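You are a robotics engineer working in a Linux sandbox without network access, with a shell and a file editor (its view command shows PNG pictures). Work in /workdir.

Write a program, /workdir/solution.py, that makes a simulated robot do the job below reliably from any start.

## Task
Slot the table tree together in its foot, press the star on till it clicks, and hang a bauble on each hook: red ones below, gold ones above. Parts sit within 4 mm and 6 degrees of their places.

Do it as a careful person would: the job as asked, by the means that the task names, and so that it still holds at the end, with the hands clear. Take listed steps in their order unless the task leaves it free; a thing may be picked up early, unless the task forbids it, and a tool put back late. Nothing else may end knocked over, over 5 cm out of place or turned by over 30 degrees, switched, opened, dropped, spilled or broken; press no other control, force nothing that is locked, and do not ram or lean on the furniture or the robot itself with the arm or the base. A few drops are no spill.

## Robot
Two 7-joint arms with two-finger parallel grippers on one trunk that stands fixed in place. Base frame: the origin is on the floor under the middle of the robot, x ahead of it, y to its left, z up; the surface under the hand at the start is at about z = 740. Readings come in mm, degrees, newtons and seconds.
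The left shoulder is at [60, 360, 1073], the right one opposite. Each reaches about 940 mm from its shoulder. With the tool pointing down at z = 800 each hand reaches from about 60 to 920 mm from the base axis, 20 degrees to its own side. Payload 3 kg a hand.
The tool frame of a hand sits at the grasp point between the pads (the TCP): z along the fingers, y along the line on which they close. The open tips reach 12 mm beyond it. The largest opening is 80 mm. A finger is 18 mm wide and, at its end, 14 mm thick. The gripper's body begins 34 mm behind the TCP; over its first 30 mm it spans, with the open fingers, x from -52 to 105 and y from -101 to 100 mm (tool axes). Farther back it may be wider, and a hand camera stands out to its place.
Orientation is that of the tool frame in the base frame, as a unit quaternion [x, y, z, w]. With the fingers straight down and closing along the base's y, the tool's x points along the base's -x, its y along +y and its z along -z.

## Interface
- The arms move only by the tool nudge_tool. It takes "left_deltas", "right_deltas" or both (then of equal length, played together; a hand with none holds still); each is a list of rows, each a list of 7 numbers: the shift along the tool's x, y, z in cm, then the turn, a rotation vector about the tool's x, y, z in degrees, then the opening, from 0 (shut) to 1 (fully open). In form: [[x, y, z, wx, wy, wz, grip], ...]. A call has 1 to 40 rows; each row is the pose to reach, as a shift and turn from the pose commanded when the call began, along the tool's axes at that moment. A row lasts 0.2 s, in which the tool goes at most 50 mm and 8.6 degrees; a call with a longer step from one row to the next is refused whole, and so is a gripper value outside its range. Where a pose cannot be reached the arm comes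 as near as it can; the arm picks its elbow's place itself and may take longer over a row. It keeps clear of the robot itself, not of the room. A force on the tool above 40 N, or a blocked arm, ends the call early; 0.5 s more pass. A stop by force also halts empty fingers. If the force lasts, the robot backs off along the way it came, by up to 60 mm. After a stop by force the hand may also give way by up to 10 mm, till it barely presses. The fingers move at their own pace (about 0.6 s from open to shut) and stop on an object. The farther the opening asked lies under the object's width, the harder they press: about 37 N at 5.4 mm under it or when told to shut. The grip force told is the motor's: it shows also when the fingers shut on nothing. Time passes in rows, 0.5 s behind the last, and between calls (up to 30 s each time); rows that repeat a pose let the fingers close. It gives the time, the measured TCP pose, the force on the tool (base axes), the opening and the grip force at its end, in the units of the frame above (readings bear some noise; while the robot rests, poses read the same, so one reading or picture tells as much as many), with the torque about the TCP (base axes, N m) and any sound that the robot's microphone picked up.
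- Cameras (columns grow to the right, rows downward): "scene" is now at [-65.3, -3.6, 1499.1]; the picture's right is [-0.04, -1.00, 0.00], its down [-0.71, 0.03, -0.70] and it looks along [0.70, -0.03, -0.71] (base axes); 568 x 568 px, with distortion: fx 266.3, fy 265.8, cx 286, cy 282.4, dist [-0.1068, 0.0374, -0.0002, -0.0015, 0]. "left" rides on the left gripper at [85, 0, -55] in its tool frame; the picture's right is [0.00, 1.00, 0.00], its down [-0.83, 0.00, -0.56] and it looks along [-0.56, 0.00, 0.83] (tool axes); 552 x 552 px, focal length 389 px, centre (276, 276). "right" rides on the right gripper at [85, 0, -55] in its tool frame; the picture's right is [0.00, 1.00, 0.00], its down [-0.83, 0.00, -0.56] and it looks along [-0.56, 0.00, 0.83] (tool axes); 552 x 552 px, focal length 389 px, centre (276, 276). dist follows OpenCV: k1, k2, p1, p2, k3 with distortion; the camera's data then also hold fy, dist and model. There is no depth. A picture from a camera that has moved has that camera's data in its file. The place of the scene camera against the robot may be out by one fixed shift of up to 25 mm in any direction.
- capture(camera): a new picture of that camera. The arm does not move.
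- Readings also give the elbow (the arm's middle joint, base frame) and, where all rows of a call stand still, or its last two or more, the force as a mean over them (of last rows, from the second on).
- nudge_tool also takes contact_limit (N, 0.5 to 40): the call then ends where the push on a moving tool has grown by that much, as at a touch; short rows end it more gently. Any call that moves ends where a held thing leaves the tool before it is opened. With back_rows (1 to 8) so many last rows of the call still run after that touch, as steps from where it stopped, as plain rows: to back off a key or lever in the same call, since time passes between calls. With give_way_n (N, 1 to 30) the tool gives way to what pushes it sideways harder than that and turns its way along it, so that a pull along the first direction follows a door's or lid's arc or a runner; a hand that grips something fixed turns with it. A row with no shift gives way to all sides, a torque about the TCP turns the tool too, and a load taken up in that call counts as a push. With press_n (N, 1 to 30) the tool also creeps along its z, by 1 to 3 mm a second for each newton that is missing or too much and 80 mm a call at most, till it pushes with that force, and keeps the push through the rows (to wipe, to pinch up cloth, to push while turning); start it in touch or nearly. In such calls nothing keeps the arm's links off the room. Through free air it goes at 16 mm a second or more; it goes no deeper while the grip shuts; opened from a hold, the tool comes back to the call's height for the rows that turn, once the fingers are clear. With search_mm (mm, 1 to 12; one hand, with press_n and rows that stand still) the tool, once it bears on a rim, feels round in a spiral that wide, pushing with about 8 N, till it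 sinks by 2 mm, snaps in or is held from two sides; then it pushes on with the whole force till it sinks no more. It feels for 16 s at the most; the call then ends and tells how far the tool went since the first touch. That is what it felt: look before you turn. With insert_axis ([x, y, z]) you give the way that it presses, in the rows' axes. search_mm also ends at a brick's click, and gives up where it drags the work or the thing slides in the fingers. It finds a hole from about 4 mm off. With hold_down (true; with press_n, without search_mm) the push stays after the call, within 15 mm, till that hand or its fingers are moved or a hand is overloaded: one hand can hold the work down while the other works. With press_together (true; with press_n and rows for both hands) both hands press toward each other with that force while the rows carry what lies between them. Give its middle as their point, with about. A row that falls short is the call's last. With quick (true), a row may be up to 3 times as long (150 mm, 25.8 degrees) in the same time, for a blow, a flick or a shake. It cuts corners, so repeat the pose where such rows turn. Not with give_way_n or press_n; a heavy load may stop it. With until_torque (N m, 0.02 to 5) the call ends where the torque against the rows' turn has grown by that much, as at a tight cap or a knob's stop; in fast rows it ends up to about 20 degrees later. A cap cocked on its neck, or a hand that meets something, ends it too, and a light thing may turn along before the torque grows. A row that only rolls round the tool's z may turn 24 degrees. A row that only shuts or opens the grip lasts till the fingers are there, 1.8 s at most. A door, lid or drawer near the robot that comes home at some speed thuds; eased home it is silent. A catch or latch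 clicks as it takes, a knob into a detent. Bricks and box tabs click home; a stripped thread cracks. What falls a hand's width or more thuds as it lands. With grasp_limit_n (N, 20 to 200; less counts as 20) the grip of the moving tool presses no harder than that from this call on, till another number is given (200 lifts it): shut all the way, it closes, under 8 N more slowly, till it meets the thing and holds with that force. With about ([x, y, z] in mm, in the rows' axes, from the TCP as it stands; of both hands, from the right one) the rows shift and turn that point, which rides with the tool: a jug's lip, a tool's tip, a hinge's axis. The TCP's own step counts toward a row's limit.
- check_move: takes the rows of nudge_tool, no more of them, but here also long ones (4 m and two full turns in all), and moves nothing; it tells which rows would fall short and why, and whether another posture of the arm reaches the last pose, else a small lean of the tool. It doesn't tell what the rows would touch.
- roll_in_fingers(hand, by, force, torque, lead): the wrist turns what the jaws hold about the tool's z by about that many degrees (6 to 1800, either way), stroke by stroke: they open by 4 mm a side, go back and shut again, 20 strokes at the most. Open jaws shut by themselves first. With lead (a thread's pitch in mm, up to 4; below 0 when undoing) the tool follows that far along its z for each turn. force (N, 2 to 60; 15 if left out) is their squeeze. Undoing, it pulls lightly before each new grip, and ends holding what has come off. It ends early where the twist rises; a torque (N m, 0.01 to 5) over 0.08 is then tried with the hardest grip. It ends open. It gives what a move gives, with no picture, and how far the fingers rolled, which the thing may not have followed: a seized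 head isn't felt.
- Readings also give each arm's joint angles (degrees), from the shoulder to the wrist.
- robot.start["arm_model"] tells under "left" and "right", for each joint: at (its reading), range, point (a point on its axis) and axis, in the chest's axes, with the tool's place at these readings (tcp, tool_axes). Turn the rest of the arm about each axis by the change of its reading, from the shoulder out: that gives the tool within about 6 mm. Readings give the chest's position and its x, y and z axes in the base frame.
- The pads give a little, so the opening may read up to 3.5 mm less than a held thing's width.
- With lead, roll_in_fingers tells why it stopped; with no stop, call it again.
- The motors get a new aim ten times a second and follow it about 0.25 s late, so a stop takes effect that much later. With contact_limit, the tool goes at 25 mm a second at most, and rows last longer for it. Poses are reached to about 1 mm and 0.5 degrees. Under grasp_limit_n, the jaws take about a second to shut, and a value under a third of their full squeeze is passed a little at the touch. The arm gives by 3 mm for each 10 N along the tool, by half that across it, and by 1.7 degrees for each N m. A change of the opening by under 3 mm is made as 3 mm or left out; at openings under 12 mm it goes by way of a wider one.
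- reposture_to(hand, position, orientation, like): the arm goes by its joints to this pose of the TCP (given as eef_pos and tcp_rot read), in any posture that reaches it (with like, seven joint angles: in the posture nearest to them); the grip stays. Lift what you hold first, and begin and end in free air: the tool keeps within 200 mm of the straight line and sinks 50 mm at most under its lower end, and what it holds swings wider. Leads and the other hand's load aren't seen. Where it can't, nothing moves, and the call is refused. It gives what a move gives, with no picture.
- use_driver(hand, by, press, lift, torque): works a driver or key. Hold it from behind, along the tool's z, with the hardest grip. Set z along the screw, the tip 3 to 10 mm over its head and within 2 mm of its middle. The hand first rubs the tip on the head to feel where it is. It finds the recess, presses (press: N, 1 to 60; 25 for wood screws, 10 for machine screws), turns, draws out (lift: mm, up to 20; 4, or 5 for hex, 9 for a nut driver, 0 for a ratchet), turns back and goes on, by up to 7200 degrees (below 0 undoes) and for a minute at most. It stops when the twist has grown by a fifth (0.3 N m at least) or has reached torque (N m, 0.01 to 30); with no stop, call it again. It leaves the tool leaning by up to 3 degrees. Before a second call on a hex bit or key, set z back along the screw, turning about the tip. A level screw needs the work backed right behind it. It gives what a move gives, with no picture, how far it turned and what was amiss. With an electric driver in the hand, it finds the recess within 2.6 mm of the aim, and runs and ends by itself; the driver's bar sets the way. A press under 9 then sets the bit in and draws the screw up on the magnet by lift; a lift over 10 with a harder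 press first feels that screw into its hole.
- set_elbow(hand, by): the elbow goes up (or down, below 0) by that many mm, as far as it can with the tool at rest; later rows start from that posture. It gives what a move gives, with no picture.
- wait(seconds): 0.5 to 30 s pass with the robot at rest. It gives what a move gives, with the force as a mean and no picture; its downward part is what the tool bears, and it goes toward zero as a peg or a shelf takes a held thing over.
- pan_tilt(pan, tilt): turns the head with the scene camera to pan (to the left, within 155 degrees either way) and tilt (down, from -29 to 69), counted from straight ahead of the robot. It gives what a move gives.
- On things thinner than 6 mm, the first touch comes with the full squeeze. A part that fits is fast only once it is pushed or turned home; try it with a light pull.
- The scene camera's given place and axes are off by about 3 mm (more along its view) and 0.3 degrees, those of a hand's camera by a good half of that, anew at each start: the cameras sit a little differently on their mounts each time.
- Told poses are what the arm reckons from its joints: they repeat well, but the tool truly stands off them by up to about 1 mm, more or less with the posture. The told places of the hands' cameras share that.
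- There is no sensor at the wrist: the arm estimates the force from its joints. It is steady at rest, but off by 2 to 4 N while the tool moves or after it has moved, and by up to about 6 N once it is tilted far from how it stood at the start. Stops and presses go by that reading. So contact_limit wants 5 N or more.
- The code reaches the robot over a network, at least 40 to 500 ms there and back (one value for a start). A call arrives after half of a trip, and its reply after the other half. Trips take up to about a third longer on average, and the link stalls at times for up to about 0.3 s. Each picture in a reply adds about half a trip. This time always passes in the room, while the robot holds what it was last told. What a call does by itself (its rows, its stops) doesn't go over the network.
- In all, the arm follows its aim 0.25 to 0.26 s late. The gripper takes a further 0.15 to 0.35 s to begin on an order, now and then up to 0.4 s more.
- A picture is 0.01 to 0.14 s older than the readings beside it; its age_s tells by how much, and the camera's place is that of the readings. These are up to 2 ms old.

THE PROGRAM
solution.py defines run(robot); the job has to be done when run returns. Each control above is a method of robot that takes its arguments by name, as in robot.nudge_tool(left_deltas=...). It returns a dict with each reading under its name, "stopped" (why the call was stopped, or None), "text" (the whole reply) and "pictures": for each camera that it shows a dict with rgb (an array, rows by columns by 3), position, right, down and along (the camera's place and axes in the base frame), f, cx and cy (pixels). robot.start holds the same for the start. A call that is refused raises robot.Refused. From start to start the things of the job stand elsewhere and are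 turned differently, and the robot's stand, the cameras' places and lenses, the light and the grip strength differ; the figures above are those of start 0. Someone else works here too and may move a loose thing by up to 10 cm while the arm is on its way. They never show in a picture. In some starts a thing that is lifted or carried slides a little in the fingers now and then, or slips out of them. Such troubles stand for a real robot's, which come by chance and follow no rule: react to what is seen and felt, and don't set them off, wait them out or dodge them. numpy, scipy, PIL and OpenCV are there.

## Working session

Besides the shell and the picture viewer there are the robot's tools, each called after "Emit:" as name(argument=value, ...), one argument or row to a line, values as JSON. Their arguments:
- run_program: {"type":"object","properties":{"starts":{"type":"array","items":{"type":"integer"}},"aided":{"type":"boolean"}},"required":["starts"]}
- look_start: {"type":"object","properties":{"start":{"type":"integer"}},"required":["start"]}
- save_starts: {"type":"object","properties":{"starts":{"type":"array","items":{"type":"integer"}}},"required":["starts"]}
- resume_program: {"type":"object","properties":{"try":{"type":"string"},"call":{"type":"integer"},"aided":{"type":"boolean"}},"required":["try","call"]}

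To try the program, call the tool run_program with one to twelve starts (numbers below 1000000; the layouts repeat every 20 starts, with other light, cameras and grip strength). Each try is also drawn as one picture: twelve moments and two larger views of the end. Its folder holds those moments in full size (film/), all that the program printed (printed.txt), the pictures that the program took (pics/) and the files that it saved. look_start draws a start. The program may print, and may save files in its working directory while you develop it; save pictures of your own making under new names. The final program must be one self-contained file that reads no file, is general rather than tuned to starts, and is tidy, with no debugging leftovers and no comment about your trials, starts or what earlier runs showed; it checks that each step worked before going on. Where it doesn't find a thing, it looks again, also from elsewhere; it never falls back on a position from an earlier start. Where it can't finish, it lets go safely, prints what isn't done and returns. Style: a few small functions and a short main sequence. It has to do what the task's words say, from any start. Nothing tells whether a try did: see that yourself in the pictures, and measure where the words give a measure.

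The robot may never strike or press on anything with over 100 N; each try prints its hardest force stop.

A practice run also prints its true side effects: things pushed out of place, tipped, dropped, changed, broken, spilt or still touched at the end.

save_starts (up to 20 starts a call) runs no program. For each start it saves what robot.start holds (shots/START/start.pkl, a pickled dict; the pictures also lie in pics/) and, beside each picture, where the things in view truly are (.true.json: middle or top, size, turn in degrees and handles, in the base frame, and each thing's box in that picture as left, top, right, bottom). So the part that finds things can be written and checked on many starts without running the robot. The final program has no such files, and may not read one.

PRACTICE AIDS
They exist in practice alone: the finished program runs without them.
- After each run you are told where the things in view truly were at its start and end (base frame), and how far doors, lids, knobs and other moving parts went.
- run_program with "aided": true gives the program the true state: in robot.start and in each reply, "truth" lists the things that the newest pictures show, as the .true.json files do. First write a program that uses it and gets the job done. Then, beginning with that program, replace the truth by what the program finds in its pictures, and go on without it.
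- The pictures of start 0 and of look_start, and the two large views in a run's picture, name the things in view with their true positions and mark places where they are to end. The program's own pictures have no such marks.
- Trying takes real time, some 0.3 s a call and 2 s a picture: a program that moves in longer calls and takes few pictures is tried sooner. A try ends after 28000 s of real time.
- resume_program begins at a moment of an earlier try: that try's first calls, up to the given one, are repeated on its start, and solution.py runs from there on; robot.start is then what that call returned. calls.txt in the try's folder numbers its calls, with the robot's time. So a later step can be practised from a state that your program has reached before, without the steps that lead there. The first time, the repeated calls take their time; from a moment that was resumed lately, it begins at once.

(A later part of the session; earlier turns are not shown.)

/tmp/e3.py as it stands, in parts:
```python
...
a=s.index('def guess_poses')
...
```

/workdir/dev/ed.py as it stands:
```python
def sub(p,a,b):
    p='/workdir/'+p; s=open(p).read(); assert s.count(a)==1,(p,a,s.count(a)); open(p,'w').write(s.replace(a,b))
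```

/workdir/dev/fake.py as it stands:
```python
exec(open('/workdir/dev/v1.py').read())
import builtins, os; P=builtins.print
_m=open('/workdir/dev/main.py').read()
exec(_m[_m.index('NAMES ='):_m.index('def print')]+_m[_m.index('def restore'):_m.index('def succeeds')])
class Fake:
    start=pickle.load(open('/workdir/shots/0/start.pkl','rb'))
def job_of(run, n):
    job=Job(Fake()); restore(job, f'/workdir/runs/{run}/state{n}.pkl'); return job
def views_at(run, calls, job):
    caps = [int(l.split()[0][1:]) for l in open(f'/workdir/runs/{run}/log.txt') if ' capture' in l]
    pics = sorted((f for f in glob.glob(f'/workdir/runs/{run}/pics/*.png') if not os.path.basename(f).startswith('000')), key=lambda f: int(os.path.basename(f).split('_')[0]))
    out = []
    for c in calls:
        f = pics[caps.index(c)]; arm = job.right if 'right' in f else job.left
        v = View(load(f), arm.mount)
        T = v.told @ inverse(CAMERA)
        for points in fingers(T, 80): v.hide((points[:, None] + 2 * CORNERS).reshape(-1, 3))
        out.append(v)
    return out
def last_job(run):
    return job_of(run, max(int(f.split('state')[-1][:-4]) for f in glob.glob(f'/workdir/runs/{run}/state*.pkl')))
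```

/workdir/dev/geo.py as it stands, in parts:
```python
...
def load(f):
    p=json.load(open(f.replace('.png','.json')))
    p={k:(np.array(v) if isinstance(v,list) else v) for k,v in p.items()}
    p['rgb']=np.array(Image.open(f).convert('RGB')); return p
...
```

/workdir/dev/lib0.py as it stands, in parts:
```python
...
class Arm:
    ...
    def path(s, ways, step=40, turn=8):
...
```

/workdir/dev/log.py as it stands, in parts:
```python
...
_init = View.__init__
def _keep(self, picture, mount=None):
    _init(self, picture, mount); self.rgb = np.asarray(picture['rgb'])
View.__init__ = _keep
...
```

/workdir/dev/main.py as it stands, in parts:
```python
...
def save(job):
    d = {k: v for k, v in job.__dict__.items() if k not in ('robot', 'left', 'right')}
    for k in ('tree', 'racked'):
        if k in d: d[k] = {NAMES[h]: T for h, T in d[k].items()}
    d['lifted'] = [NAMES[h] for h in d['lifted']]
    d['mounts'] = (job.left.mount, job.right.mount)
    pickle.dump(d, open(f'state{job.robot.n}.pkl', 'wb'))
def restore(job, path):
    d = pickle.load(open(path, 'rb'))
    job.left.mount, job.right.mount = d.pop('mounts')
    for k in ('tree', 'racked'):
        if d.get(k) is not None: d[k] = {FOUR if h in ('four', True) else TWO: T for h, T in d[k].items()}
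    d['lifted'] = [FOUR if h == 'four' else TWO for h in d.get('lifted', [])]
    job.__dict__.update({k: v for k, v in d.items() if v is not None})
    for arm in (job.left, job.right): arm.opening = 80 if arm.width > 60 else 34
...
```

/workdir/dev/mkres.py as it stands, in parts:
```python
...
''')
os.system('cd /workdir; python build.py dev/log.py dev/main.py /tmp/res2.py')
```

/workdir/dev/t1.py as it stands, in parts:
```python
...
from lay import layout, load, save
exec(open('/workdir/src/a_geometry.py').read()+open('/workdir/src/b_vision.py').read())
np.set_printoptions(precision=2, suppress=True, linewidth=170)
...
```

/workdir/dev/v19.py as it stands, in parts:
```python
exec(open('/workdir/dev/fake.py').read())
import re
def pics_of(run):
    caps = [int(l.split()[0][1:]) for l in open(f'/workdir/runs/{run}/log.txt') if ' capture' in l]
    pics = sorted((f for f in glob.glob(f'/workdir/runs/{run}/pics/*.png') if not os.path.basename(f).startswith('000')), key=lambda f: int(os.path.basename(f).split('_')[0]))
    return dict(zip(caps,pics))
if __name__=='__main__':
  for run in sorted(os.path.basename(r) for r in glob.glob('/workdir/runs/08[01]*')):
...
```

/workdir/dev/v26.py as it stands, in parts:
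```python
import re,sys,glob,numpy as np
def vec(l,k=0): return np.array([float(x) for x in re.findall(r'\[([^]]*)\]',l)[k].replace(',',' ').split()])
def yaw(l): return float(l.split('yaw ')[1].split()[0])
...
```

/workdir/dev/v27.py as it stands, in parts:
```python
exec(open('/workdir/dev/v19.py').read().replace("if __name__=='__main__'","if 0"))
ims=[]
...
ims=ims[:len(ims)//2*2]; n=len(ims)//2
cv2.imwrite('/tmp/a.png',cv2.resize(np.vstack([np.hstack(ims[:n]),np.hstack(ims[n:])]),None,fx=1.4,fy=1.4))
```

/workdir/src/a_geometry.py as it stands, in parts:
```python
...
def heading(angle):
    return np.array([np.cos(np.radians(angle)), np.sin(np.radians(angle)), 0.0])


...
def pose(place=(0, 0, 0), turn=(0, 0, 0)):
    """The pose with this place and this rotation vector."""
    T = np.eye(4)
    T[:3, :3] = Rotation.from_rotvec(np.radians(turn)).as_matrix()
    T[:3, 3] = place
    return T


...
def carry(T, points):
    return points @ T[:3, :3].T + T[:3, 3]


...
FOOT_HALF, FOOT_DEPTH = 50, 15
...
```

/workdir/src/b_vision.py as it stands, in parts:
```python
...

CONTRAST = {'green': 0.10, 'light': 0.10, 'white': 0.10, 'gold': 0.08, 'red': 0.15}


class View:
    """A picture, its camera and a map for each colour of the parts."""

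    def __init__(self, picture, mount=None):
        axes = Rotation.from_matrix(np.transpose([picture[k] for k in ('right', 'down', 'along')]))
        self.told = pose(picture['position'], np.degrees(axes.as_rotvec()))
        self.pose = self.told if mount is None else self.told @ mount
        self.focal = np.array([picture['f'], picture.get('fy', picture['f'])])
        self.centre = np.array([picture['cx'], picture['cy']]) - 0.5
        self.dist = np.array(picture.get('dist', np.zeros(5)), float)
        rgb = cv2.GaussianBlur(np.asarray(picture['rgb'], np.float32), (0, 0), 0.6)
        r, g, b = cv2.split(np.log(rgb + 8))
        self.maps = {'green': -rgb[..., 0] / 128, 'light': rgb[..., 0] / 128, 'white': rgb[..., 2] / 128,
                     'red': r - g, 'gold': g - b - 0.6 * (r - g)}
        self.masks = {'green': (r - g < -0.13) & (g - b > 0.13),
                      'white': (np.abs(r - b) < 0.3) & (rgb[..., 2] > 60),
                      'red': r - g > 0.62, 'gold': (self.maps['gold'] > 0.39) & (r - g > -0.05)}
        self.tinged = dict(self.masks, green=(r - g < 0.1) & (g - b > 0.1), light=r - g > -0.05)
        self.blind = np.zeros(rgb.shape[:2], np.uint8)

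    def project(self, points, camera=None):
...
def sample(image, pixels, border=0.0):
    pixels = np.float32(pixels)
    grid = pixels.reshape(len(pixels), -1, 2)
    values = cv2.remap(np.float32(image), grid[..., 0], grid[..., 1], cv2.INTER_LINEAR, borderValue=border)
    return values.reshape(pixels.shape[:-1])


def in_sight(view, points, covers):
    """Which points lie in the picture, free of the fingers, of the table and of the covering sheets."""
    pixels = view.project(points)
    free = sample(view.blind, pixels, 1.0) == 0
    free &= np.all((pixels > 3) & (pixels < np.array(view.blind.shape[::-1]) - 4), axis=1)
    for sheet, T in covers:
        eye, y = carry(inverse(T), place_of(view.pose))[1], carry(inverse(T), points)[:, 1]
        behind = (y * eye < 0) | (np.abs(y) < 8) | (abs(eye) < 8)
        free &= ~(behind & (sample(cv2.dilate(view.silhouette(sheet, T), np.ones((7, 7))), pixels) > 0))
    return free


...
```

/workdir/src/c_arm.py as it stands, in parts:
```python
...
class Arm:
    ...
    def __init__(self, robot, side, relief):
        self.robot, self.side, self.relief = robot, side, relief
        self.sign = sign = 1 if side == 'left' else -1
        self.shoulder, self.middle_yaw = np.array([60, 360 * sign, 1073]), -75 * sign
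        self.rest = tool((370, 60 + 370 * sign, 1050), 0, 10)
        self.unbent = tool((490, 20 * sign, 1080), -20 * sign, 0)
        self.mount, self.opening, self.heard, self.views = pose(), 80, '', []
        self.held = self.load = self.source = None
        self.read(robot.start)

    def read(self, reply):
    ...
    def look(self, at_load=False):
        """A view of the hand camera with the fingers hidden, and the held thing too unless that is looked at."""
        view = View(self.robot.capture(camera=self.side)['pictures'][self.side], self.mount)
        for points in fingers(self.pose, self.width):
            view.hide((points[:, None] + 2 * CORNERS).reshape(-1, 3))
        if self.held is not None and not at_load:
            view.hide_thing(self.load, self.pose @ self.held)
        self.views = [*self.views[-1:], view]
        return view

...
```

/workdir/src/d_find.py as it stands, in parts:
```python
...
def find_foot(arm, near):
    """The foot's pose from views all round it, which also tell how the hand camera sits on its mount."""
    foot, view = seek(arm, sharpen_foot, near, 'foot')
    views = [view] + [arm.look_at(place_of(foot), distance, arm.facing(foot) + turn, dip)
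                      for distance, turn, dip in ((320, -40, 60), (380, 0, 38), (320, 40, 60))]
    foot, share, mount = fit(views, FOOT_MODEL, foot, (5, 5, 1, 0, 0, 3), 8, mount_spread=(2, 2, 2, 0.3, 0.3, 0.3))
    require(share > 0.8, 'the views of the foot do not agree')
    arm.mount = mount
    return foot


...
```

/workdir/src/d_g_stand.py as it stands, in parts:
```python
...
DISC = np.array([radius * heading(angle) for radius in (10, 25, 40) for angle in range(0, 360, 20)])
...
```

Emit:
run_program(
  starts=[125,126,128,129,130,131,132,140],
  aided=true,
)

```text
start 125: the program ran to its end; ended at 788 s after 556 calls; force stops 0; side effects: none; picture: runs/086_start125/film.png
truly, at the start (base frame, mm): tree foot middle [700.0, 18.0, 750.0], turned -148.0 degrees; four-hook tree half middle [871.0, 138.0, 844.0], turned -164.0 degrees; two-hook tree half middle [869.0, 220.0, 850.0], turned -164.0 degrees; hanging bauble middle [501.0, -26.0, 776.0], turned -150.0 degrees; hanging bauble middle [479.0, -108.0, 776.0], turned -150.0 degrees; hanging bauble middle [449.0, -56.0, 776.0], turned -150.0 degrees; hanging bauble middle [531.0, -79.0, 776.0], turned -150.0 degrees; hanging bauble middle [397.0, -86.0, 776.0], turned -150.0 degrees; hanging bauble middle [426.0, -138.0, 776.0], turned -150.0 degrees; tree star middle [508.0, -160.0, 785.0], turned 120.0 degrees; bauble board middle [479.0, -108.0, 751.0], turned -150.0 degrees; tree board middle [875.0, 181.0, 748.0], turned -164.0 degrees
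truly, at the end (base frame, mm): tree foot middle [699.0, 19.0, 750.0], turned -138.0 degrees; four-hook tree half middle [699.0, 19.0, 846.0], turned -138.0 degrees; two-hook tree half middle [692.0, 27.0, 852.0], turned 131.0 degrees; hanging bauble middle [643.0, -32.0, 795.0], turned -138.0 degrees; hanging bauble middle [648.0, 77.0, 795.0], turned 132.0 degrees; hanging bauble middle [660.0, 64.0, 855.0], turned 131.0 degrees; hanging bauble middle [653.0, -23.0, 855.0], turned -138.0 degrees; hanging bauble middle [755.0, 69.0, 795.0], turned 43.0 degrees; hanging bauble middle [746.0, 61.0, 855.0], turned 45.0 degrees; tree star middle [699.0, 19.0, 975.0], turned 90.0 degrees; bauble board middle [479.0, -108.0, 751.0], turned -150.0 degrees
The tree is done.

start 126: the program ran to its end; ended at 777 s after 513 calls; force stops 0; side effects: none; picture: runs/086_start126/film.png
truly, at the start (base frame, mm): tree foot middle [709.0, -24.0, 750.0], turned -155.0 degrees; four-hook tree half middle [835.0, 122.0, 844.0], turned -165.0 degrees; two-hook tree half middle [835.0, 205.0, 850.0], turned -165.0 degrees; hanging bauble middle [515.0, -54.0, 776.0], turned -120.0 degrees; hanging bauble middle [538.0, -136.0, 776.0], turned -120.0 degrees; hanging bauble middle [486.0, -107.0, 776.0], turned -120.0 degrees; hanging bauble middle [567.0, -84.0, 776.0], turned -120.0 degrees; hanging bauble middle [456.0, -159.0, 776.0], turned -120.0 degrees; hanging bauble middle [508.0, -188.0, 776.0], turned -120.0 degrees; tree star middle [590.0, -166.0, 785.0], turned 150.0 degrees; bauble board middle [538.0, -136.0, 751.0], turned -120.0 degrees
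truly, at the end (base frame, mm): tree foot middle [710.0, -24.0, 750.0], turned -148.0 degrees; four-hook tree half middle [710.0, -24.0, 846.0], turned -148.0 degrees; two-hook tree half middle [705.0, -15.0, 852.0], turned 121.0 degrees; hanging bauble middle [645.0, -66.0, 795.0], turned -146.0 degrees; hanging bauble middle [671.0, 40.0, 795.0], turned 122.0 degrees; hanging bauble middle [677.0, 29.0, 855.0], turned 122.0 degrees; hanging bauble middle [658.0, -57.0, 855.0], turned -146.0 degrees; hanging bauble middle [774.0, 17.0, 795.0], turned 35.0 degrees; hanging bauble middle [763.0, 10.0, 855.0], turned 34.0 degrees; tree star middle [710.0, -24.0, 975.0], turned 84.0 degrees; bauble board middle [538.0, -136.0, 751.0], turned -120.0 degrees
The tree is done.

start 128: the program ran to its end; ended at 818 s after 565 calls; force stops 0; side effects: none; picture: runs/086_start128/film.png
truly, at the start (base frame, mm): tree foot middle [713.0, -29.0, 750.0], turned -129.0 degrees; four-hook tree half middle [886.0, 94.0, 844.0], turned -146.0 degrees; two-hook tree half middle [859.0, 172.0, 850.0], turned -146.0 degrees; hanging bauble middle [422.0, -13.0, 776.0], turned -133.0 degrees; hanging bauble middle [426.0, -98.0, 776.0], turned -133.0 degrees; hanging bauble middle [382.0, -57.0, 776.0], turned -133.0 degrees; hanging bauble middle [466.0, -54.0, 776.0], turned -133.0 degrees; hanging bauble middle [341.0, -101.0, 776.0], turned -133.0 degrees; hanging bauble middle [385.0, -142.0, 776.0], turned -133.0 degrees; tree star middle [470.0, -138.0, 785.0], turned 137.0 degrees; bauble board middle [426.0, -98.0, 751.0], turned -133.0 degrees; tree board middle [877.0, 136.0, 748.0], turned -146.0 degrees
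truly, at the end (base frame, mm): tree foot middle [716.0, -28.0, 750.0], turned -128.0 degrees; four-hook tree half middle [716.0, -28.0, 846.0], turned -127.0 degrees; two-hook tree half middle [708.0, -21.0, 852.0], turned 142.0 degrees; hanging bauble middle [669.0, -90.0, 795.0], turned -129.0 degrees; hanging bauble middle [656.0, 19.0, 795.0], turned 143.0 degrees; hanging bauble middle [668.0, 11.0, 855.0], turned 143.0 degrees; hanging bauble middle [679.0, -77.0, 855.0], turned -127.0 degrees; hanging bauble middle [763.0, 34.0, 795.0], turned 54.0 degrees; hanging bauble middle [754.0, 22.0, 855.0], turned 54.0 degrees; tree star middle [716.0, -28.0, 975.0], turned 77.0 degrees; bauble board middle [426.0, -98.0, 751.0], turned -133.0 degrees
hang_bauble: it is no longer where it was seen
The tree is done.

start 129: the program ran to its end; ended at 790 s after 561 calls; force stops 0; side effects: none; picture: runs/086_start129/film.png
truly, at the start (base frame, mm): tree foot middle [733.0, 24.0, 750.0], turned -152.0 degrees; four-hook tree half middle [926.0, 101.0, 844.0], turned -127.0 degrees; two-hook tree half middle [875.0, 167.0, 850.0], turned -127.0 degrees; hanging bauble middle [506.0, -48.0, 776.0], turned -141.0 degrees; hanging bauble middle [497.0, -133.0, 776.0], turned -141.0 degrees; hanging bauble middle [459.0, -86.0, 776.0], turned -141.0 degrees; hanging bauble middle [544.0, -95.0, 776.0], turned -141.0 degrees; hanging bauble middle [412.0, -123.0, 776.0], turned -141.0 degrees; hanging bauble middle [450.0, -170.0, 776.0], turned -141.0 degrees; tree star middle [534.0, -179.0, 785.0], turned 129.0 degrees; bauble board middle [497.0, -133.0, 751.0], turned -141.0 degrees
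truly, at the end (base frame, mm): tree foot middle [733.0, 26.0, 750.0], turned -161.0 degrees; four-hook tree half middle [733.0, 26.0, 846.0], turned -160.0 degrees; two-hook tree half middle [729.0, 36.0, 852.0], turned 109.0 degrees; hanging bauble middle [662.0, 0.0, 795.0], turned -160.0 degrees; hanging bauble middle [709.0, 95.0, 795.0], turned 109.0 degrees; hanging bauble middle [713.0, 84.0, 855.0], turned 109.0 degrees; hanging bauble middle [675.0, 5.0, 855.0], turned -161.0 degrees; hanging bauble middle [804.0, 52.0, 795.0], turned 26.0 degrees; hanging bauble middle [791.0, 47.0, 855.0], turned 24.0 degrees; tree star middle [733.0, 26.0, 975.0], turned 70.0 degrees; bauble board middle [497.0, -132.0, 751.0], turned -141.0 degrees
The tree is done.

start 130: the program ran to its end; ended at 1003 s after 558 calls; force stops 0; side effects: none; picture: runs/086_start130/film.png
truly, at the start (base frame, mm): tree foot middle [728.0, -25.0, 750.0], turned -120.0 degrees; four-hook tree half middle [843.0, 180.0, 844.0], turned -138.0 degrees; two-hook tree half middle [806.0, 254.0, 850.0], turned -138.0 degrees; hanging bauble middle [451.0, -23.0, 776.0], turned -142.0 degrees; hanging bauble middle [440.0, -107.0, 776.0], turned -142.0 degrees; hanging bauble middle [403.0, -59.0, 776.0], turned -142.0 degrees; hanging bauble middle [488.0, -70.0, 776.0], turned -142.0 degrees; hanging bauble middle [356.0, -96.0, 776.0], turned -142.0 degrees; hanging bauble middle [393.0, -143.0, 776.0], turned -142.0 degrees; tree star middle [477.0, -154.0, 785.0], turned 128.0 degrees; tree board middle [828.0, 220.0, 748.0], turned -138.0 degrees; bauble board middle [440.0, -107.0, 751.0], turned -142.0 degrees
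truly, at the end (base frame, mm): tree foot middle [727.0, -22.0, 750.0], turned -128.0 degrees; four-hook tree half middle [727.0, -23.0, 846.0], turned -127.0 degrees; two-hook tree half middle [718.0, -16.0, 852.0], turned 142.0 degrees; hanging bauble middle [681.0, -82.0, 795.0], turned -127.0 degrees; hanging bauble middle [668.0, 22.0, 796.0], turned 145.0 degrees; hanging bauble middle [679.0, 15.0, 855.0], turned 142.0 degrees; hanging bauble middle [690.0, -71.0, 855.0], turned -126.0 degrees; hanging bauble middle [774.0, 40.0, 795.0], turned 54.0 degrees; hanging bauble middle [764.0, 27.0, 855.0], turned 53.0 degrees; tree star middle [727.0, -23.0, 975.0], turned 68.0 degrees; bauble board middle [440.0, -107.0, 751.0], turned -142.0 degrees
The tree is done.

start 131: the program ran to its end; ended at 272 s after 209 calls; force stops 0; side effects: none; picture: runs/086_start131/film.png
truly, at the start (base frame, mm): tree foot middle [728.0, -5.0, 750.0], turned -158.0 degrees; four-hook tree half middle [944.0, 93.0, 844.0], turned -105.0 degrees; two-hook tree half middle [872.0, 134.0, 850.0], turned -105.0 degrees; hanging bauble middle [528.0, -88.0, 776.0], turned -134.0 degrees; hanging bauble middle [530.0, -173.0, 776.0], turned -134.0 degrees; hanging bauble middle [487.0, -132.0, 776.0], turned -134.0 degrees; hanging bauble middle [572.0, -130.0, 776.0], turned -134.0 degrees; hanging bauble middle [445.0, -175.0, 776.0], turned -134.0 degrees; hanging bauble middle [489.0, -216.0, 776.0], turned -134.0 degrees; tree star middle [574.0, -214.0, 785.0], turned 136.0 degrees; bauble board middle [530.0, -173.0, 751.0], turned -134.0 degrees
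truly, at the end (base frame, mm): tree foot middle [728.0, -5.0, 750.0], turned -158.0 degrees; four-hook tree half middle [944.0, 93.0, 844.0], turned -105.0 degrees; two-hook tree half middle [872.0, 134.0, 850.0], turned -105.0 degrees; hanging bauble middle [528.0, -88.0, 776.0], turned -134.0 degrees; hanging bauble middle [530.0, -173.0, 776.0], turned -134.0 degrees; hanging bauble middle [487.0, -132.0, 776.0], turned -134.0 degrees; hanging bauble middle [572.0, -130.0, 776.0], turned -134.0 degrees; hanging bauble middle [445.0, -175.0, 776.0], turned -134.0 degrees; hanging bauble middle [489.0, -216.0, 776.0], turned -134.0 degrees; tree star middle [574.0, -214.0, 785.0], turned 136.0 degrees; bauble board middle [530.0, -173.0, 751.0], turned -134.0 degrees
survey: the baubles do not show clearly
survey: the baubles do not show clearly
survey: the baubles do not show clearly
survey: the baubles do not show clearly
survey: the baubles do not show clearly
survey: the baubles do not show clearly
Not done: find the foot, stand the four-hook half in the foot, slot the two-hook half in, press the star on, h

start 132: the program ran to its end; ended at 834 s after 544 calls; force stops 0; side effects: none; picture: runs/086_start132/film.png
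truly, at the start (base frame, mm): tree foot middle [701.0, -38.0, 750.0], turned -162.0 degrees; four-hook tree half middle [861.0, 140.0, 844.0], turned -111.0 degrees; two-hook tree half middle [794.0, 189.0, 850.0], turned -111.0 degrees; hanging bauble middle [474.0, 2.0, 776.0], turned -134.0 degrees; hanging bauble middle [475.0, -83.0, 776.0], turned -134.0 degrees; hanging bauble middle [432.0, -41.0, 776.0], turned -134.0 degrees; hanging bauble middle [517.0, -40.0, 776.0], turned -134.0 degrees; hanging bauble middle [390.0, -84.0, 776.0], turned -134.0 degrees; hanging bauble middle [433.0, -126.0, 776.0], turned -134.0 degrees; tree star middle [518.0, -125.0, 785.0], turned 136.0 degrees; bauble board middle [475.0, -83.0, 751.0], turned -134.0 degrees; tree board middle [829.0, 169.0, 748.0], turned -111.0 degrees
truly, at the end (base frame, mm): tree foot middle [703.0, -36.0, 750.0], turned -163.0 degrees; four-hook tree half middle [703.0, -36.0, 846.0], turned -163.0 degrees; two-hook tree half middle [700.0, -26.0, 852.0], turned 106.0 degrees; hanging bauble middle [630.0, -59.0, 795.0], turned -165.0 degrees; hanging bauble middle [682.0, 36.0, 795.0], turned 106.0 degrees; hanging bauble middle [686.0, 23.0, 855.0], turned 106.0 degrees; hanging bauble middle [644.0, -54.0, 855.0], turned -163.0 degrees; hanging bauble middle [776.0, -13.0, 795.0], turned 19.0 degrees; hanging bauble middle [763.0, -17.0, 855.0], turned 18.0 degrees; tree star middle [703.0, -36.0, 975.0], turned 75.0 degrees; bauble board middle [475.0, -83.0, 751.0], turned -134.0 degrees
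The tree is done.

start 140: the program ran to its end; ended at 782 s after 551 calls; force stops 0; side effects: none; picture: runs/086_start140/film.png
truly, at the start (base frame, mm): tree foot middle [730.0, -47.0, 750.0], turned -164.0 degrees; four-hook tree half middle [837.0, 201.0, 844.0], turned -131.0 degrees; two-hook tree half middle [791.0, 270.0, 850.0], turned -131.0 degrees; hanging bauble middle [489.0, -112.0, 776.0], turned -122.0 degrees; hanging bauble middle [508.0, -194.0, 776.0], turned -122.0 degrees; hanging bauble middle [457.0, -162.0, 776.0], turned -122.0 degrees; hanging bauble middle [540.0, -143.0, 776.0], turned -122.0 degrees; hanging bauble middle [426.0, -213.0, 776.0], turned -122.0 degrees; hanging bauble middle [477.0, -245.0, 776.0], turned -122.0 degrees; tree star middle [559.0, -226.0, 785.0], turned 148.0 degrees; bauble board middle [508.0, -194.0, 751.0], turned -122.0 degrees; tree board middle [818.0, 240.0, 748.0], turned -131.0 degrees
truly, at the end (base frame, mm): tree foot middle [714.0, -29.0, 750.0], turned -163.0 degrees; four-hook tree half middle [714.0, -29.0, 846.0], turned -163.0 degrees; two-hook tree half middle [711.0, -19.0, 852.0], turned 106.0 degrees; hanging bauble middle [641.0, -52.0, 795.0], turned -163.0 degrees; hanging bauble middle [693.0, 43.0, 795.0], turned 106.0 degrees; hanging bauble middle [697.0, 28.0, 855.0], turned 108.0 degrees; hanging bauble middle [656.0, -48.0, 855.0], turned -161.0 degrees; hanging bauble middle [787.0, -6.0, 795.0], turned 17.0 degrees; hanging bauble middle [773.0, -11.0, 855.0], turned 17.0 degrees; tree star middle [714.0, -29.0, 975.0], turned 74.0 degrees; bauble board middle [508.0, -194.0, 751.0], turned -122.0 degrees
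The tree is done.
```

```bash
cd /workdir && grep -h "spot_baubles\|fit[0-9]\|capture" runs/086_start131/log.txt | head -16 | cut -c1-200; cat > /tmp/v.py <<'E'
exec(open('/workdir/dev/v19.py').read().replace("if __name__=='__main__'","if 0"))
run='086_start131'; pics=pics_of(run); cs=sorted(pics)[5:8]
rows=[]
for c in cs:
    pic=load(pics[c]); v=View(pic); im=pic['rgb'][...,::-1]
    m=np.dstack([v.masks['gold']*255,v.masks['green']*255,v.masks['red']*255]).astype(np.uint8)
    rows.append(np.vstack([im,m]))
cv2.imwrite('/tmp/a.png',np.hstack(rows))
E
python /tmp/v.py
```

```text
  #5 capture {'camera': 'scene'}
  #8 capture {'camera': 'right'}
  fit1 sharpen_foot white n=1 share=1.00 [730.6  -4.1 746. ] yaw 22.2 tilt [0. 0.]
  #11 capture {'camera': 'right'}
  #14 capture {'camera': 'right'}
  #17 capture {'camera': 'right'}
  fit2 find_foot white n=4 share=1.00 [728.4  -4.8 745.6] yaw 22.2 tilt [0. 0.] mount [ 0.4 -2.1  0.6] [-0.01, 0.01, 0.06]
  #20 capture {'camera': 'right'}
  #23 capture {'camera': 'right'}
  #26 capture {'camera': 'right'}
  spot_baubles r[ 445. -175.  766.]y47t0 r[528. -88. 766.]y46t0 r[ 530. -173.  766.]y47t0
  #39 capture {'camera': 'scene'}
  #42 capture {'camera': 'right'}
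  fit3 sharpen_foot white n=1 share=1.00 [728.2  -4.9 746. ] yaw 22.2 tilt [0. 0.]
  #45 capture {'camera': 'right'}
  #48 capture {'camera': 'right'}
```

View /tmp/a.png

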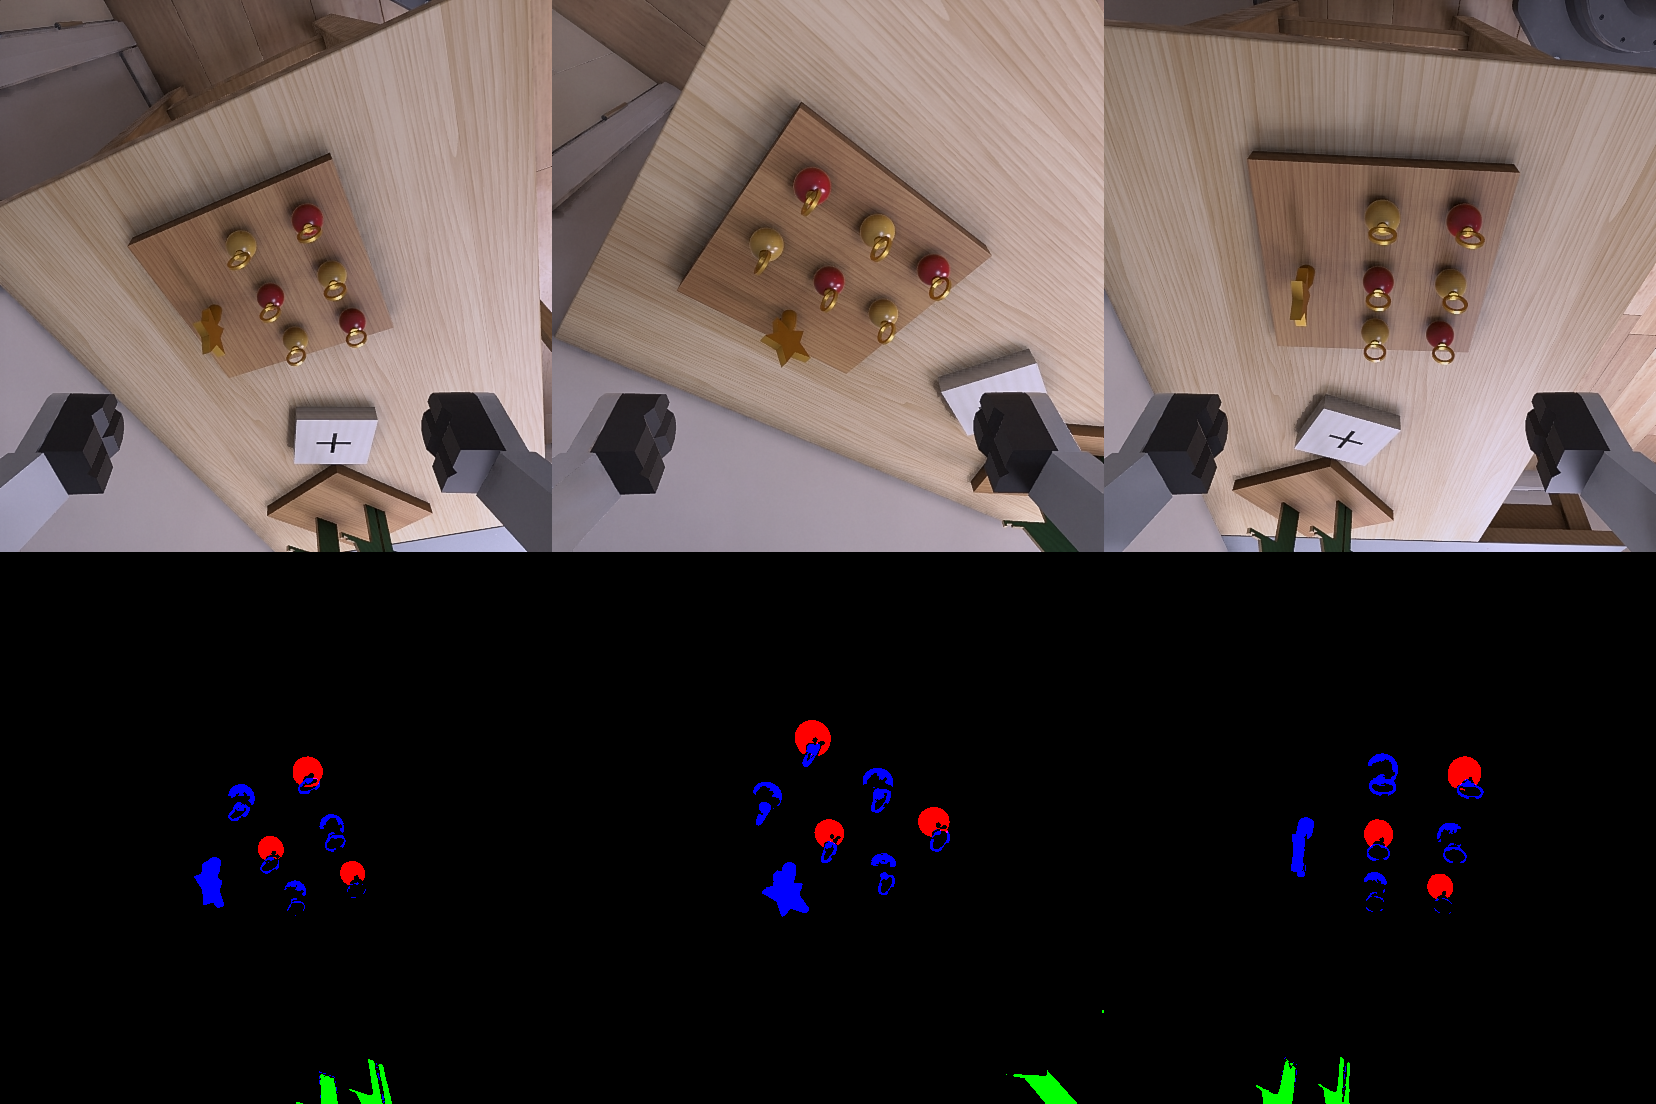

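```bash
cd /workdir && cat > dev/v28.py <<'E'
exec(open('/workdir/dev/v19.py').read().replace("if __name__=='__main__'","if 0"))
np.set_printoptions(precision=2,suppress=True,sign='+',floatmode='fixed')
runs={}
for r in sorted(glob.glob('/workdir/runs/0[5-9]*')):
    if os.path.exists(r+'/state0.pkl'): runs[int(r.split('start')[1])]=os.path.basename(r)
def col(v,pts):
    c=np.median([sample(v.rgb[...,k],v.project(pts)) for k in range(3)],axis=1); l=np.log(c+8); return np.array([l[0]-l[1],l[1]-l[2]]),c[1]
def vec(l,k=0): return np.array([float(x) for x in re.findall(r'\[([^]]*)\]',l)[k].replace(',',' ').split()])
G=lambda c:c[1]-0.6*c[0]
for s,run in sorted(runs.items()):
  try:
    L=open(f'/workdir/runs/{run}/log.txt').read().splitlines(); pics=pics_of(run); cs=sorted(pics)
    foot=vec([l for l in L if 'find_foot' in l][0])+15*Z
    vs=[View(load(pics[c])) for c in cs[1:8]]
    W=[col(v,foot+DISC) for v in vs[:4]]; w=np.mean([x[0] for x in W],0)
    sb=[l for l in L if 'spot_baubles' in l][0]
    gs=[vec(x) for x in re.findall(r'g(\[[^]]*\])',sb)] or [np.array(p) for p in ((487,-132,766),(572,-130,766),(489,-216,766))]
    g=np.mean([col(v,p+DISC/6)[0] for v in vs[5:7] for p in gs],0)
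    b=np.mean([col(v,p-10*Z+DISC[-18:]*0.7)[0] for v in vs[5:7] for p in gs],0)
    P(s,'white',w,'sd',np.std([x[0] for x in W],0),[int(x[1]) for x in W],f'gold {G(g):.2f} board {G(b):.2f} rg {b[0]:.2f} | bal gold {G(g-w):.2f} board {G(b-w):.2f} rg {(b-w)[0]:.2f}')
  except Exception as e: P(s,run,repr(e))
E
python dev/v28.py
```

```text
20 068_start20 IndexError('invalid index to scalar variable.')
21 white [+0.01 +0.03] sd [+0.00 +0.00] [218, 177, 204, 204] gold 0.52 board 0.18 rg 0.23 | bal gold 0.50 board 0.16 rg 0.21
22 068_start22 IndexError('invalid index to scalar variable.')
23 white [+0.07 +0.14] sd [+0.01 +0.01] [216, 171, 209, 227] gold 0.67 board 0.28 rg 0.29 | bal gold 0.58 board 0.18 rg 0.22
24 white [-0.01 +0.02] sd [+0.00 +0.00] [195, 156, 187, 194] gold 0.53 board 0.19 rg 0.21 | bal gold 0.50 board 0.16 rg 0.22
25 076_start25 IndexError('list index out of range')
26 white [+0.00 +0.05] sd [+0.00 +0.00] [196, 175, 188, 201] gold 0.54 board 0.23 rg 0.21 | bal gold 0.50 board 0.18 rg 0.21
27 062_start27 IndexError('invalid index to scalar variable.')
28 white [+0.01 +0.09] sd [+0.00 +0.00] [178, 169, 186, 195] gold 0.57 board 0.24 rg 0.22 | bal gold 0.50 board 0.16 rg 0.21
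29 077_start29 IndexError('list index out of range')
30 white [+0.04 +0.10] sd [+0.02 +0.01] [253, 202, 222, 235] gold 0.57 board 0.25 rg 0.29 | bal gold 0.50 board 0.18 rg 0.24
31 white [+0.01 +0.00] sd [+0.00 +0.00] [238, 214, 213, 224] gold 0.46 board 0.17 rg 0.23 | bal gold 0.47 board 0.18 rg 0.21
32 079_start32 IndexError('list index out of range')
33 white [+0.01 +0.06] sd [+0.00 +0.00] [217, 173, 210, 210] gold 0.55 board 0.24 rg 0.23 | bal gold 0.49 board 0.19 rg 0.22
34 white [-0.01 +0.04] sd [+0.00 +0.00] [191, 176, 178, 180] gold 0.54 board 0.22 rg 0.20 | bal gold 0.49 board 0.17 rg 0.21
35 white [+0.02 +0.01] sd [+0.00 +0.00] [227, 227, 234, 225] gold 0.51 board 0.19 rg 0.24 | bal gold 0.51 board 0.19 rg 0.21
36 white [+0.04 +0.06] sd [+0.00 +0.01] [190, 186, 200, 208] gold 0.49 board 0.20 rg 0.27 | bal gold 0.45 board 0.16 rg 0.23
37 068_start37 IndexError('invalid index to scalar variable.')
38 075_start38 IndexError('list index out of range')
39 white [-0.00 +0.03] sd [+0.00 +0.00] [243, 194, 223, 242] gold 0.51 board 0.19 rg 0.20 | bal gold 0.48 board 0.16 rg 0.20
40 white [+0.01 -0.02] sd [+0.00 +0.00] [215, 192, 219, 213] gold 0.46 board 0.14 rg 0.22 | bal gold 0.48 board 0.16 rg 0.21
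41 white [-0.02 -0.01] sd [+0.01 +0.01] [224, 178, 207, 198] gold 0.45 board 0.18 rg 0.20 | bal gold 0.44 board 0.17 rg 0.22
42 white [+0.03 +0.05] sd [+0.00 +0.00] [168, 164, 169, 163] gold 0.54 board 0.24 rg 0.30 | bal gold 0.52 board 0.21 rg 0.27
44 white [-0.01 +0.04] sd [+0.00 +0.00] [219, 166, 189, 198] gold 0.55 board 0.20 rg 0.22 | bal gold 0.50 board 0.16 rg 0.23
45 white [+0.05 +0.09] sd [+0.00 +0.00] [204, 193, 228, 213] gold 0.52 board 0.22 rg 0.27 | bal gold 0.46 board 0.16 rg 0.22
47 white [-0.01 +0.07] sd [+0.00 +0.01] [248, 208, 231, 238] gold 0.54 board 0.24 rg 0.20 | bal gold 0.46 board 0.16 rg 0.21
101 white [+0.00 +0.04] sd [+0.00 +0.01] [218, 182, 227, 219] gold 0.54 board 0.23 rg 0.22 | bal gold 0.50 board 0.19 rg 0.22
107 white [+0.02 +0.08] sd [+0.00 +0.01] [212, 165, 227, 201] gold 0.56 board 0.26 rg 0.23 | bal gold 0.49 board 0.19 rg 0.22
110 white [+0.05 +0.07] sd [+0.01 +0.01] [217, 200, 222, 209] gold 0.49 board 0.17 rg 0.29 | bal gold 0.46 board 0.14 rg 0.23
114 white [+0.03 +0.04] sd [+0.00 +0.01] [208, 193, 192, 193] gold 0.55 board 0.20 rg 0.23 | bal gold 0.53 board 0.18 rg 0.21
117 white [+0.04 +0.06] sd [+0.00 +0.01] [189, 178, 186, 180] gold 0.53 board 0.21 rg 0.25 | bal gold 0.49 board 0.17 rg 0.22
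119 white [+0.04 +0.07] sd [+0.00 +0.01] [177, 173, 179, 185] gold 0.52 board 0.23 rg 0.28 | bal gold 0.48 board 0.18 rg 0.24
120 085_start120 IndexError('list index out of range')
121 white [+0.03 +0.10] sd [+0.01 +0.01] [229, 193, 226, 249] gold 0.59 board 0.25 rg 0.27 | bal gold 0.51 board 0.16 rg 0.24
122 white [+0.06 +0.05] sd [+0.01 +0.01] [201, 170, 196, 194] gold 0.49 board 0.16 rg 0.27 | bal gold 0.48 board 0.15 rg 0.21
123 white [-0.09 +0.01] sd [+0.00 +0.00] [211, 204, 211, 192] gold 0.55 board 0.23 rg 0.11 | bal gold 0.48 board 0.16 rg 0.20
124 white [+0.03 +0.06] sd [+0.00 +0.01] [209, 195, 212, 229] gold 0.55 board 0.23 rg 0.25 | bal gold 0.50 board 0.19 rg 0.22
125 white [+0.01 +0.05] sd [+0.00 +0.01] [215, 180, 210, 220] gold 0.55 board 0.23 rg 0.22 | bal gold 0.51 board 0.18 rg 0.21
126 white [+0.02 +0.09] sd [+0.00 +0.00] [226, 220, 212, 221] gold 0.57 board 0.24 rg 0.22 | bal gold 0.49 board 0.17 rg 0.21
128 white [+0.01 +0.07] sd [+0.00 +0.00] [198, 214, 207, 209] gold 0.55 board 0.23 rg 0.22 | bal gold 0.49 board 0.17 rg 0.21
129 white [+0.01 +0.01] sd [+0.00 +0.00] [239, 225, 213, 210] gold 0.49 board 0.16 rg 0.22 | bal gold 0.49 board 0.16 rg 0.21
130 white [-0.03 +0.01] sd [+0.00 +0.00] [199, 170, 180, 201] gold 0.50 board 0.16 rg 0.21 | bal gold 0.47 board 0.14 rg 0.23
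131 white [+0.03 -0.10] sd [+0.00 +0.01] [214, 197, 196, 202] gold 0.37 board 0.03 rg 0.25 | bal gold 0.50 board 0.15 rg 0.22
132 white [+0.05 +0.08] sd [+0.00 +0.00] [208, 176, 210, 179] gold 0.56 board 0.22 rg 0.26 | bal gold 0.51 board 0.18 rg 0.21
140 white [+0.00 +0.00] sd [+0.00 +0.00] [254, 254, 254, 254] gold 0.52 board 0.23 rg 0.23 | bal gold 0.52 board 0.22 rg 0.23
numpy/_core/fromnumeric.py:3860: RuntimeWarning: Mean of empty slice.
  return _methods._mean(a, axis=axis, dtype=dtype,
numpy/_core/_methods.py:144: RuntimeWarning: invalid value encountered in scalar divide
  ret = ret.dtype.type(ret / rcount)
numpy/_core/_methods.py:222: RuntimeWarning: Degrees of freedom <= 0 for slice
  ret = _var(a, axis=axis, dtype=dtype, out=out, ddof=ddof,
numpy/_core/_methods.py:180: RuntimeWarning: invalid value encountered in divide
  arrmean = um.true_divide(arrmean, div, out=arrmean,
numpy/_core/_methods.py:214: RuntimeWarning: invalid value encountered in scalar divide
  ret = ret.dtype.type(ret / rcount)
```

```bash
cd /workdir && python - <<'E'
exec(open('/workdir/dev/ed.py').read())
sub('src/b_vision.py','''    """A picture, its camera and a map for each colour of the parts."""

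    def __init__(self, picture, mount=None):''','''    """A picture, its camera and a map for each colour of the parts. The gains take out its colour cast."""

    def __init__(self, picture, mount=None, gains=1):''')
sub('src/b_vision.py','''        rgb = cv2.GaussianBlur(np.asarray(picture['rgb'], np.float32), (0, 0), 0.6)
''','''        self.raw = cv2.GaussianBlur(np.asarray(picture['rgb'], np.float32), (0, 0), 0.6)
        rgb = self.raw * np.float32(gains)
''')
sub('src/b_vision.py',''''red': 0.15}
''',''''red': 0.15}
WARM_WHITE = np.array([1.02, 1, 0.95])
''')
sub('src/b_vision.py','''def in_sight(''','''def white_balance(views, points):
    """The gains under which these white points show as a warm white, from where they are not overexposed."""
    seen = np.hstack([[sample(layer, view.project(points)) for layer in cv2.split(view.raw)] for view in views]).T
    seen = seen[np.all((seen > 40) & (seen < 248), axis=1)]
    return WARM_WHITE / np.median(seen / seen[:, 1:2], axis=0) if len(seen) > 10 else 1


def in_sight(''')
sub('src/c_arm.py',"self.mount, self.opening, self.heard, self.views = pose(), 80, '', []","self.mount, self.gains, self.opening, self.heard, self.views = pose(), 1, 80, '', []")
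sub('src/c_arm.py',"['pictures'][self.side], self.mount)","['pictures'][self.side], self.mount, self.gains)")
sub('src/d_find.py','''which also tell how the hand camera sits on its mount."""''','''which also tell the hand camera's mount and colour cast."""''')
sub('src/d_find.py','''    arm.mount = mount
''','''    top = np.array([36 * heading(angle) + FOOT_DEPTH * Z for angle in range(0, 360, 10)])
    arm.mount, arm.gains = mount, white_balance(views, carry(foot, top))
''')
sub('dev/log.py','''def _keep(self, picture, mount=None):
    _init(self, picture, mount)''','''def _keep(self, picture, *a):
    _init(self, picture, *a)''')
sub('dev/main.py',"    d['mounts'] =","    d['gains'] = (job.left.gains, job.right.gains)\n    d['mounts'] =")
sub('dev/main.py',"    job.left.mount, job.right.mount = d.pop('mounts')\n","    job.left.mount, job.right.mount = d.pop('mounts')\n    job.left.gains, job.right.gains = d.pop('gains', (1, 1))\n")
sub('dev/fake.py',"arm.mount)","arm.mount, arm.gains)")
E
for s in 125 126 128 129 130 132 140; do echo "$s: $(grep 'OFF .* 2 \[' runs/086_start$s/log.txt | sed 's/.*2 \[/[/; s/  */ /g' | tr '\n' ' ')"; grep TRUE runs/086_start$s/log.txt | tail -2 | head -1; done; grep -B14 -A3 "^hang_bauble: it is" runs/086_start128/log.txt | grep -v capture | cut -c1-200
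```

```text
125: [ 1.3 0.2 -0.1] [ 0.2 0.2 -0.3] [-0.7 0.2 -0.2] [ 1.6 0.3 -0.1] [ 0.8 0.2 -0.1] [ 0.6 0.2 -0.1] 
  TRUE [z795 r76 y0 t1] [z795 r77 y0 t1] [z855 r60 y-1 t1] [z855 r62 y0 t0] [z795 r75 y1 t1] [z855 r63 y3 t1]
126: [ 0.6 0.1 -0.2] [ 0.5 1. -0.9] [1.1 0.1 0.1] [-0.7 0.1 0.3] [-1.1 -0.1 -0.1] [0.2 0.1 0.3] 
  TRUE [z795 r77 y2 t1] [z795 r75 y0 t1] [z855 r62 y0 t0] [z855 r62 y2 t1] [z795 r76 y3 t1] [z855 r63 y2 t1]
128: [-0.7 0.1 -0.5] [-0.4 0.2 0.5] [ 0.2 0.1 -0.4] [ 0.1 0.4 -0. ] [-1.9 -0.9 -1. ] [ 0.9 0.5 -0.4] 
  TRUE [z795 r78 y-2 t0] [z795 r76 y0 t1] [z855 r62 y0 t1] [z855 r61 y0 t1] [z795 r78 y1 t1] [z855 r63 y1 t1]
129: [ 1.5 0.2 -0.5] [0.7 0.1 0.2] [ 2.4 -0.1 -0.5] [ 0.8 -0.2 0.6] [ 1.3 0.2 -0.2] [ 1. 0.7 -0.2] 
  TRUE [z795 r76 y0 t1] [z795 r73 y-1 t1] [z855 r61 y-1 t1] [z855 r62 y-1 t1] [z795 r76 y6 t0] [z855 r62 y4 t1]
130: [-1.8 -0.2 -0.4] [ 0.1 -0.1 0.2] [ 1.6 0.1 -0.2] [ 1.1 0.3 -0.6] [ 2. -0.7 -0.6] [ 1.9 0.3 -0.4] 
  TRUE [z795 r75 y0 t0] [z796 r74 y2 t9] [z855 r61 y-1 t1] [z855 r61 y1 t1] [z795 r79 y1 t1] [z855 r62 y0 t1]
132: [ 0.4 -0.5 0.5] [-0.5 0.4 -0. ] [1.2 0.1 0.3] [ 0.1 -0.1 0.6] [-0.2 -1.1 0.6] [0.7 0.1 1.1] 
  TRUE [z795 r77 y-2 t2] [z795 r75 y-1 t1] [z855 r61 y-1 t1] [z855 r62 y0 t1] [z795 r77 y2 t1] [z855 r63 y1 t1]
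140: [ 0.4 0.1 -0.1] [-0.1 -0. 0.3] [ 1.4 -0.5 -0.2] [ 2.2 -0.8 -1. ] [0.5 0.2 0.1] [ 1.6 0.6 -0.1] 
  TRUE [z795 r77 y0 t1] [z795 r75 y-1 t0] [z855 r59 y1 t1] [z855 r61 y2 t1] [z795 r77 y0 t1] [z855 r62 y0 t1]
  fit_halves 0.94 four [713.2 -27.5 746.7] yaw -129.7 tilt [-0.1 -0.1] two [713.7 -28.1 746.6] yaw 140.5 tilt [0.1 0. ]
  fit22 off_notch red n=2 share=0.00 [762.2  31.3 786.2] yaw -129.7 tilt [-0.1 -0.1]
  OFF far red 2 None
  #181 t=279.3 r 11  p=[318.7, -110.7, 957.7] F=[-1.7, 0.5, 1.9] w=79.9 q=[-98, 31, 138, 162, -33, 44, 61] 
  #182 elbow right 280.7 [-117, 25, 160, 163, -17, 39, 50] None
  #185 t=284.4 r 13  p=[378.7, -194.3, 958.2] F=[-2.0, -0.1, 1.8] w=79.9 q=[-97, 45, 118, 160, -48, 53, -2] 
  #186 elbow right 286.1 [-130, 26, 154, 163, -14, 39, -27] None
  spot_baubles r[341. -99. 767.]y-134t0 r[426. -96. 767.]y47t0 r[423. -12. 767.]y46t1 g[467. -53. 767.]y46t1 g[ 385. -140.  767.]y-133t1 g[382. -55. 767.]y47t0
  #190 t=293.5 r 14  p=[713.3, -26.5, 1045.0] F=[-2.4, 1.0, -0.9] w=32.0 q=[-126, -43, 138, 69, 27, 78, 7] 
  fit23 take gold n=1 share=0.12 [713.8 -27.5 946.7] yaw -12.9 tilt [0. 0.]
hang_bauble: it is no longer where it was seen
  #193 t=296.9 r 4  p=[713.3, -26.7, 1045.1] F=[-2.3, 1.1, -0.8] w=35.0 q=[-126, -43, 138, 69, 27, 78, 7] 
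  #194 t=297.9 r 2  p=[713.5, -26.8, 1075.2] F=[-2.1, 0.9, -0.1] w=35.0 q=[-127, -43, 138, 65, 27, 82, 8] 
  #196 t=301.6 r 14  p=[368.6, -308.4, 1048.9] F=[0.7, -0.5, 0.1] w=35.0 q=[-132, 60, 143, 164, -40, 65, 41] 
```

Emit:
save_starts(
  starts=[300,301,302,303,304,305,306,307,308,309,310,311,312,313,314,315,316,317,318,319],
)

```text
shots/300: start.pkl, pics/000_scene.true.json, pics/000_right.true.json, pics/000_left.true.json
shots/301: start.pkl, pics/000_scene.true.json, pics/000_right.true.json, pics/000_left.true.json
shots/302: start.pkl, pics/000_scene.true.json, pics/000_right.true.json, pics/000_left.true.json
shots/303: start.pkl, pics/000_scene.true.json, pics/000_right.true.json, pics/000_left.true.json
shots/304: start.pkl, pics/000_scene.true.json, pics/000_right.true.json, pics/000_left.true.json
shots/305: start.pkl, pics/000_scene.true.json, pics/000_right.true.json, pics/000_left.true.json
shots/306: start.pkl, pics/000_scene.true.json, pics/000_right.true.json, pics/000_left.true.json
shots/307: start.pkl, pics/000_scene.true.json, pics/000_right.true.json, pics/000_left.true.json
shots/308: start.pkl, pics/000_scene.true.json, pics/000_right.true.json, pics/000_left.true.json
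shots/309: start.pkl, pics/000_scene.true.json, pics/000_right.true.json, pics/000_left.true.json
shots/310: start.pkl, pics/000_scene.true.json, pics/000_right.true.json, pics/000_left.true.json
shots/311: start.pkl, pics/000_scene.true.json, pics/000_right.true.json, pics/000_left.true.json
shots/312: start.pkl, pics/000_scene.true.json, pics/000_right.true.json, pics/000_left.true.json
shots/313: start.pkl, pics/000_scene.true.json, pics/000_right.true.json, pics/000_left.true.json
shots/314: start.pkl, pics/000_scene.true.json, pics/000_right.true.json, pics/000_left.true.json
shots/315: start.pkl, pics/000_scene.true.json, pics/000_right.true.json, pics/000_left.true.json
shots/316: start.pkl, pics/000_scene.true.json, pics/000_right.true.json, pics/000_left.true.json
shots/317: start.pkl, pics/000_scene.true.json, pics/000_right.true.json, pics/000_left.true.json
shots/318: start.pkl, pics/000_scene.true.json, pics/000_right.true.json, pics/000_left.true.json
shots/319: start.pkl, pics/000_scene.true.json, pics/000_right.true.json, pics/000_left.true.json
```

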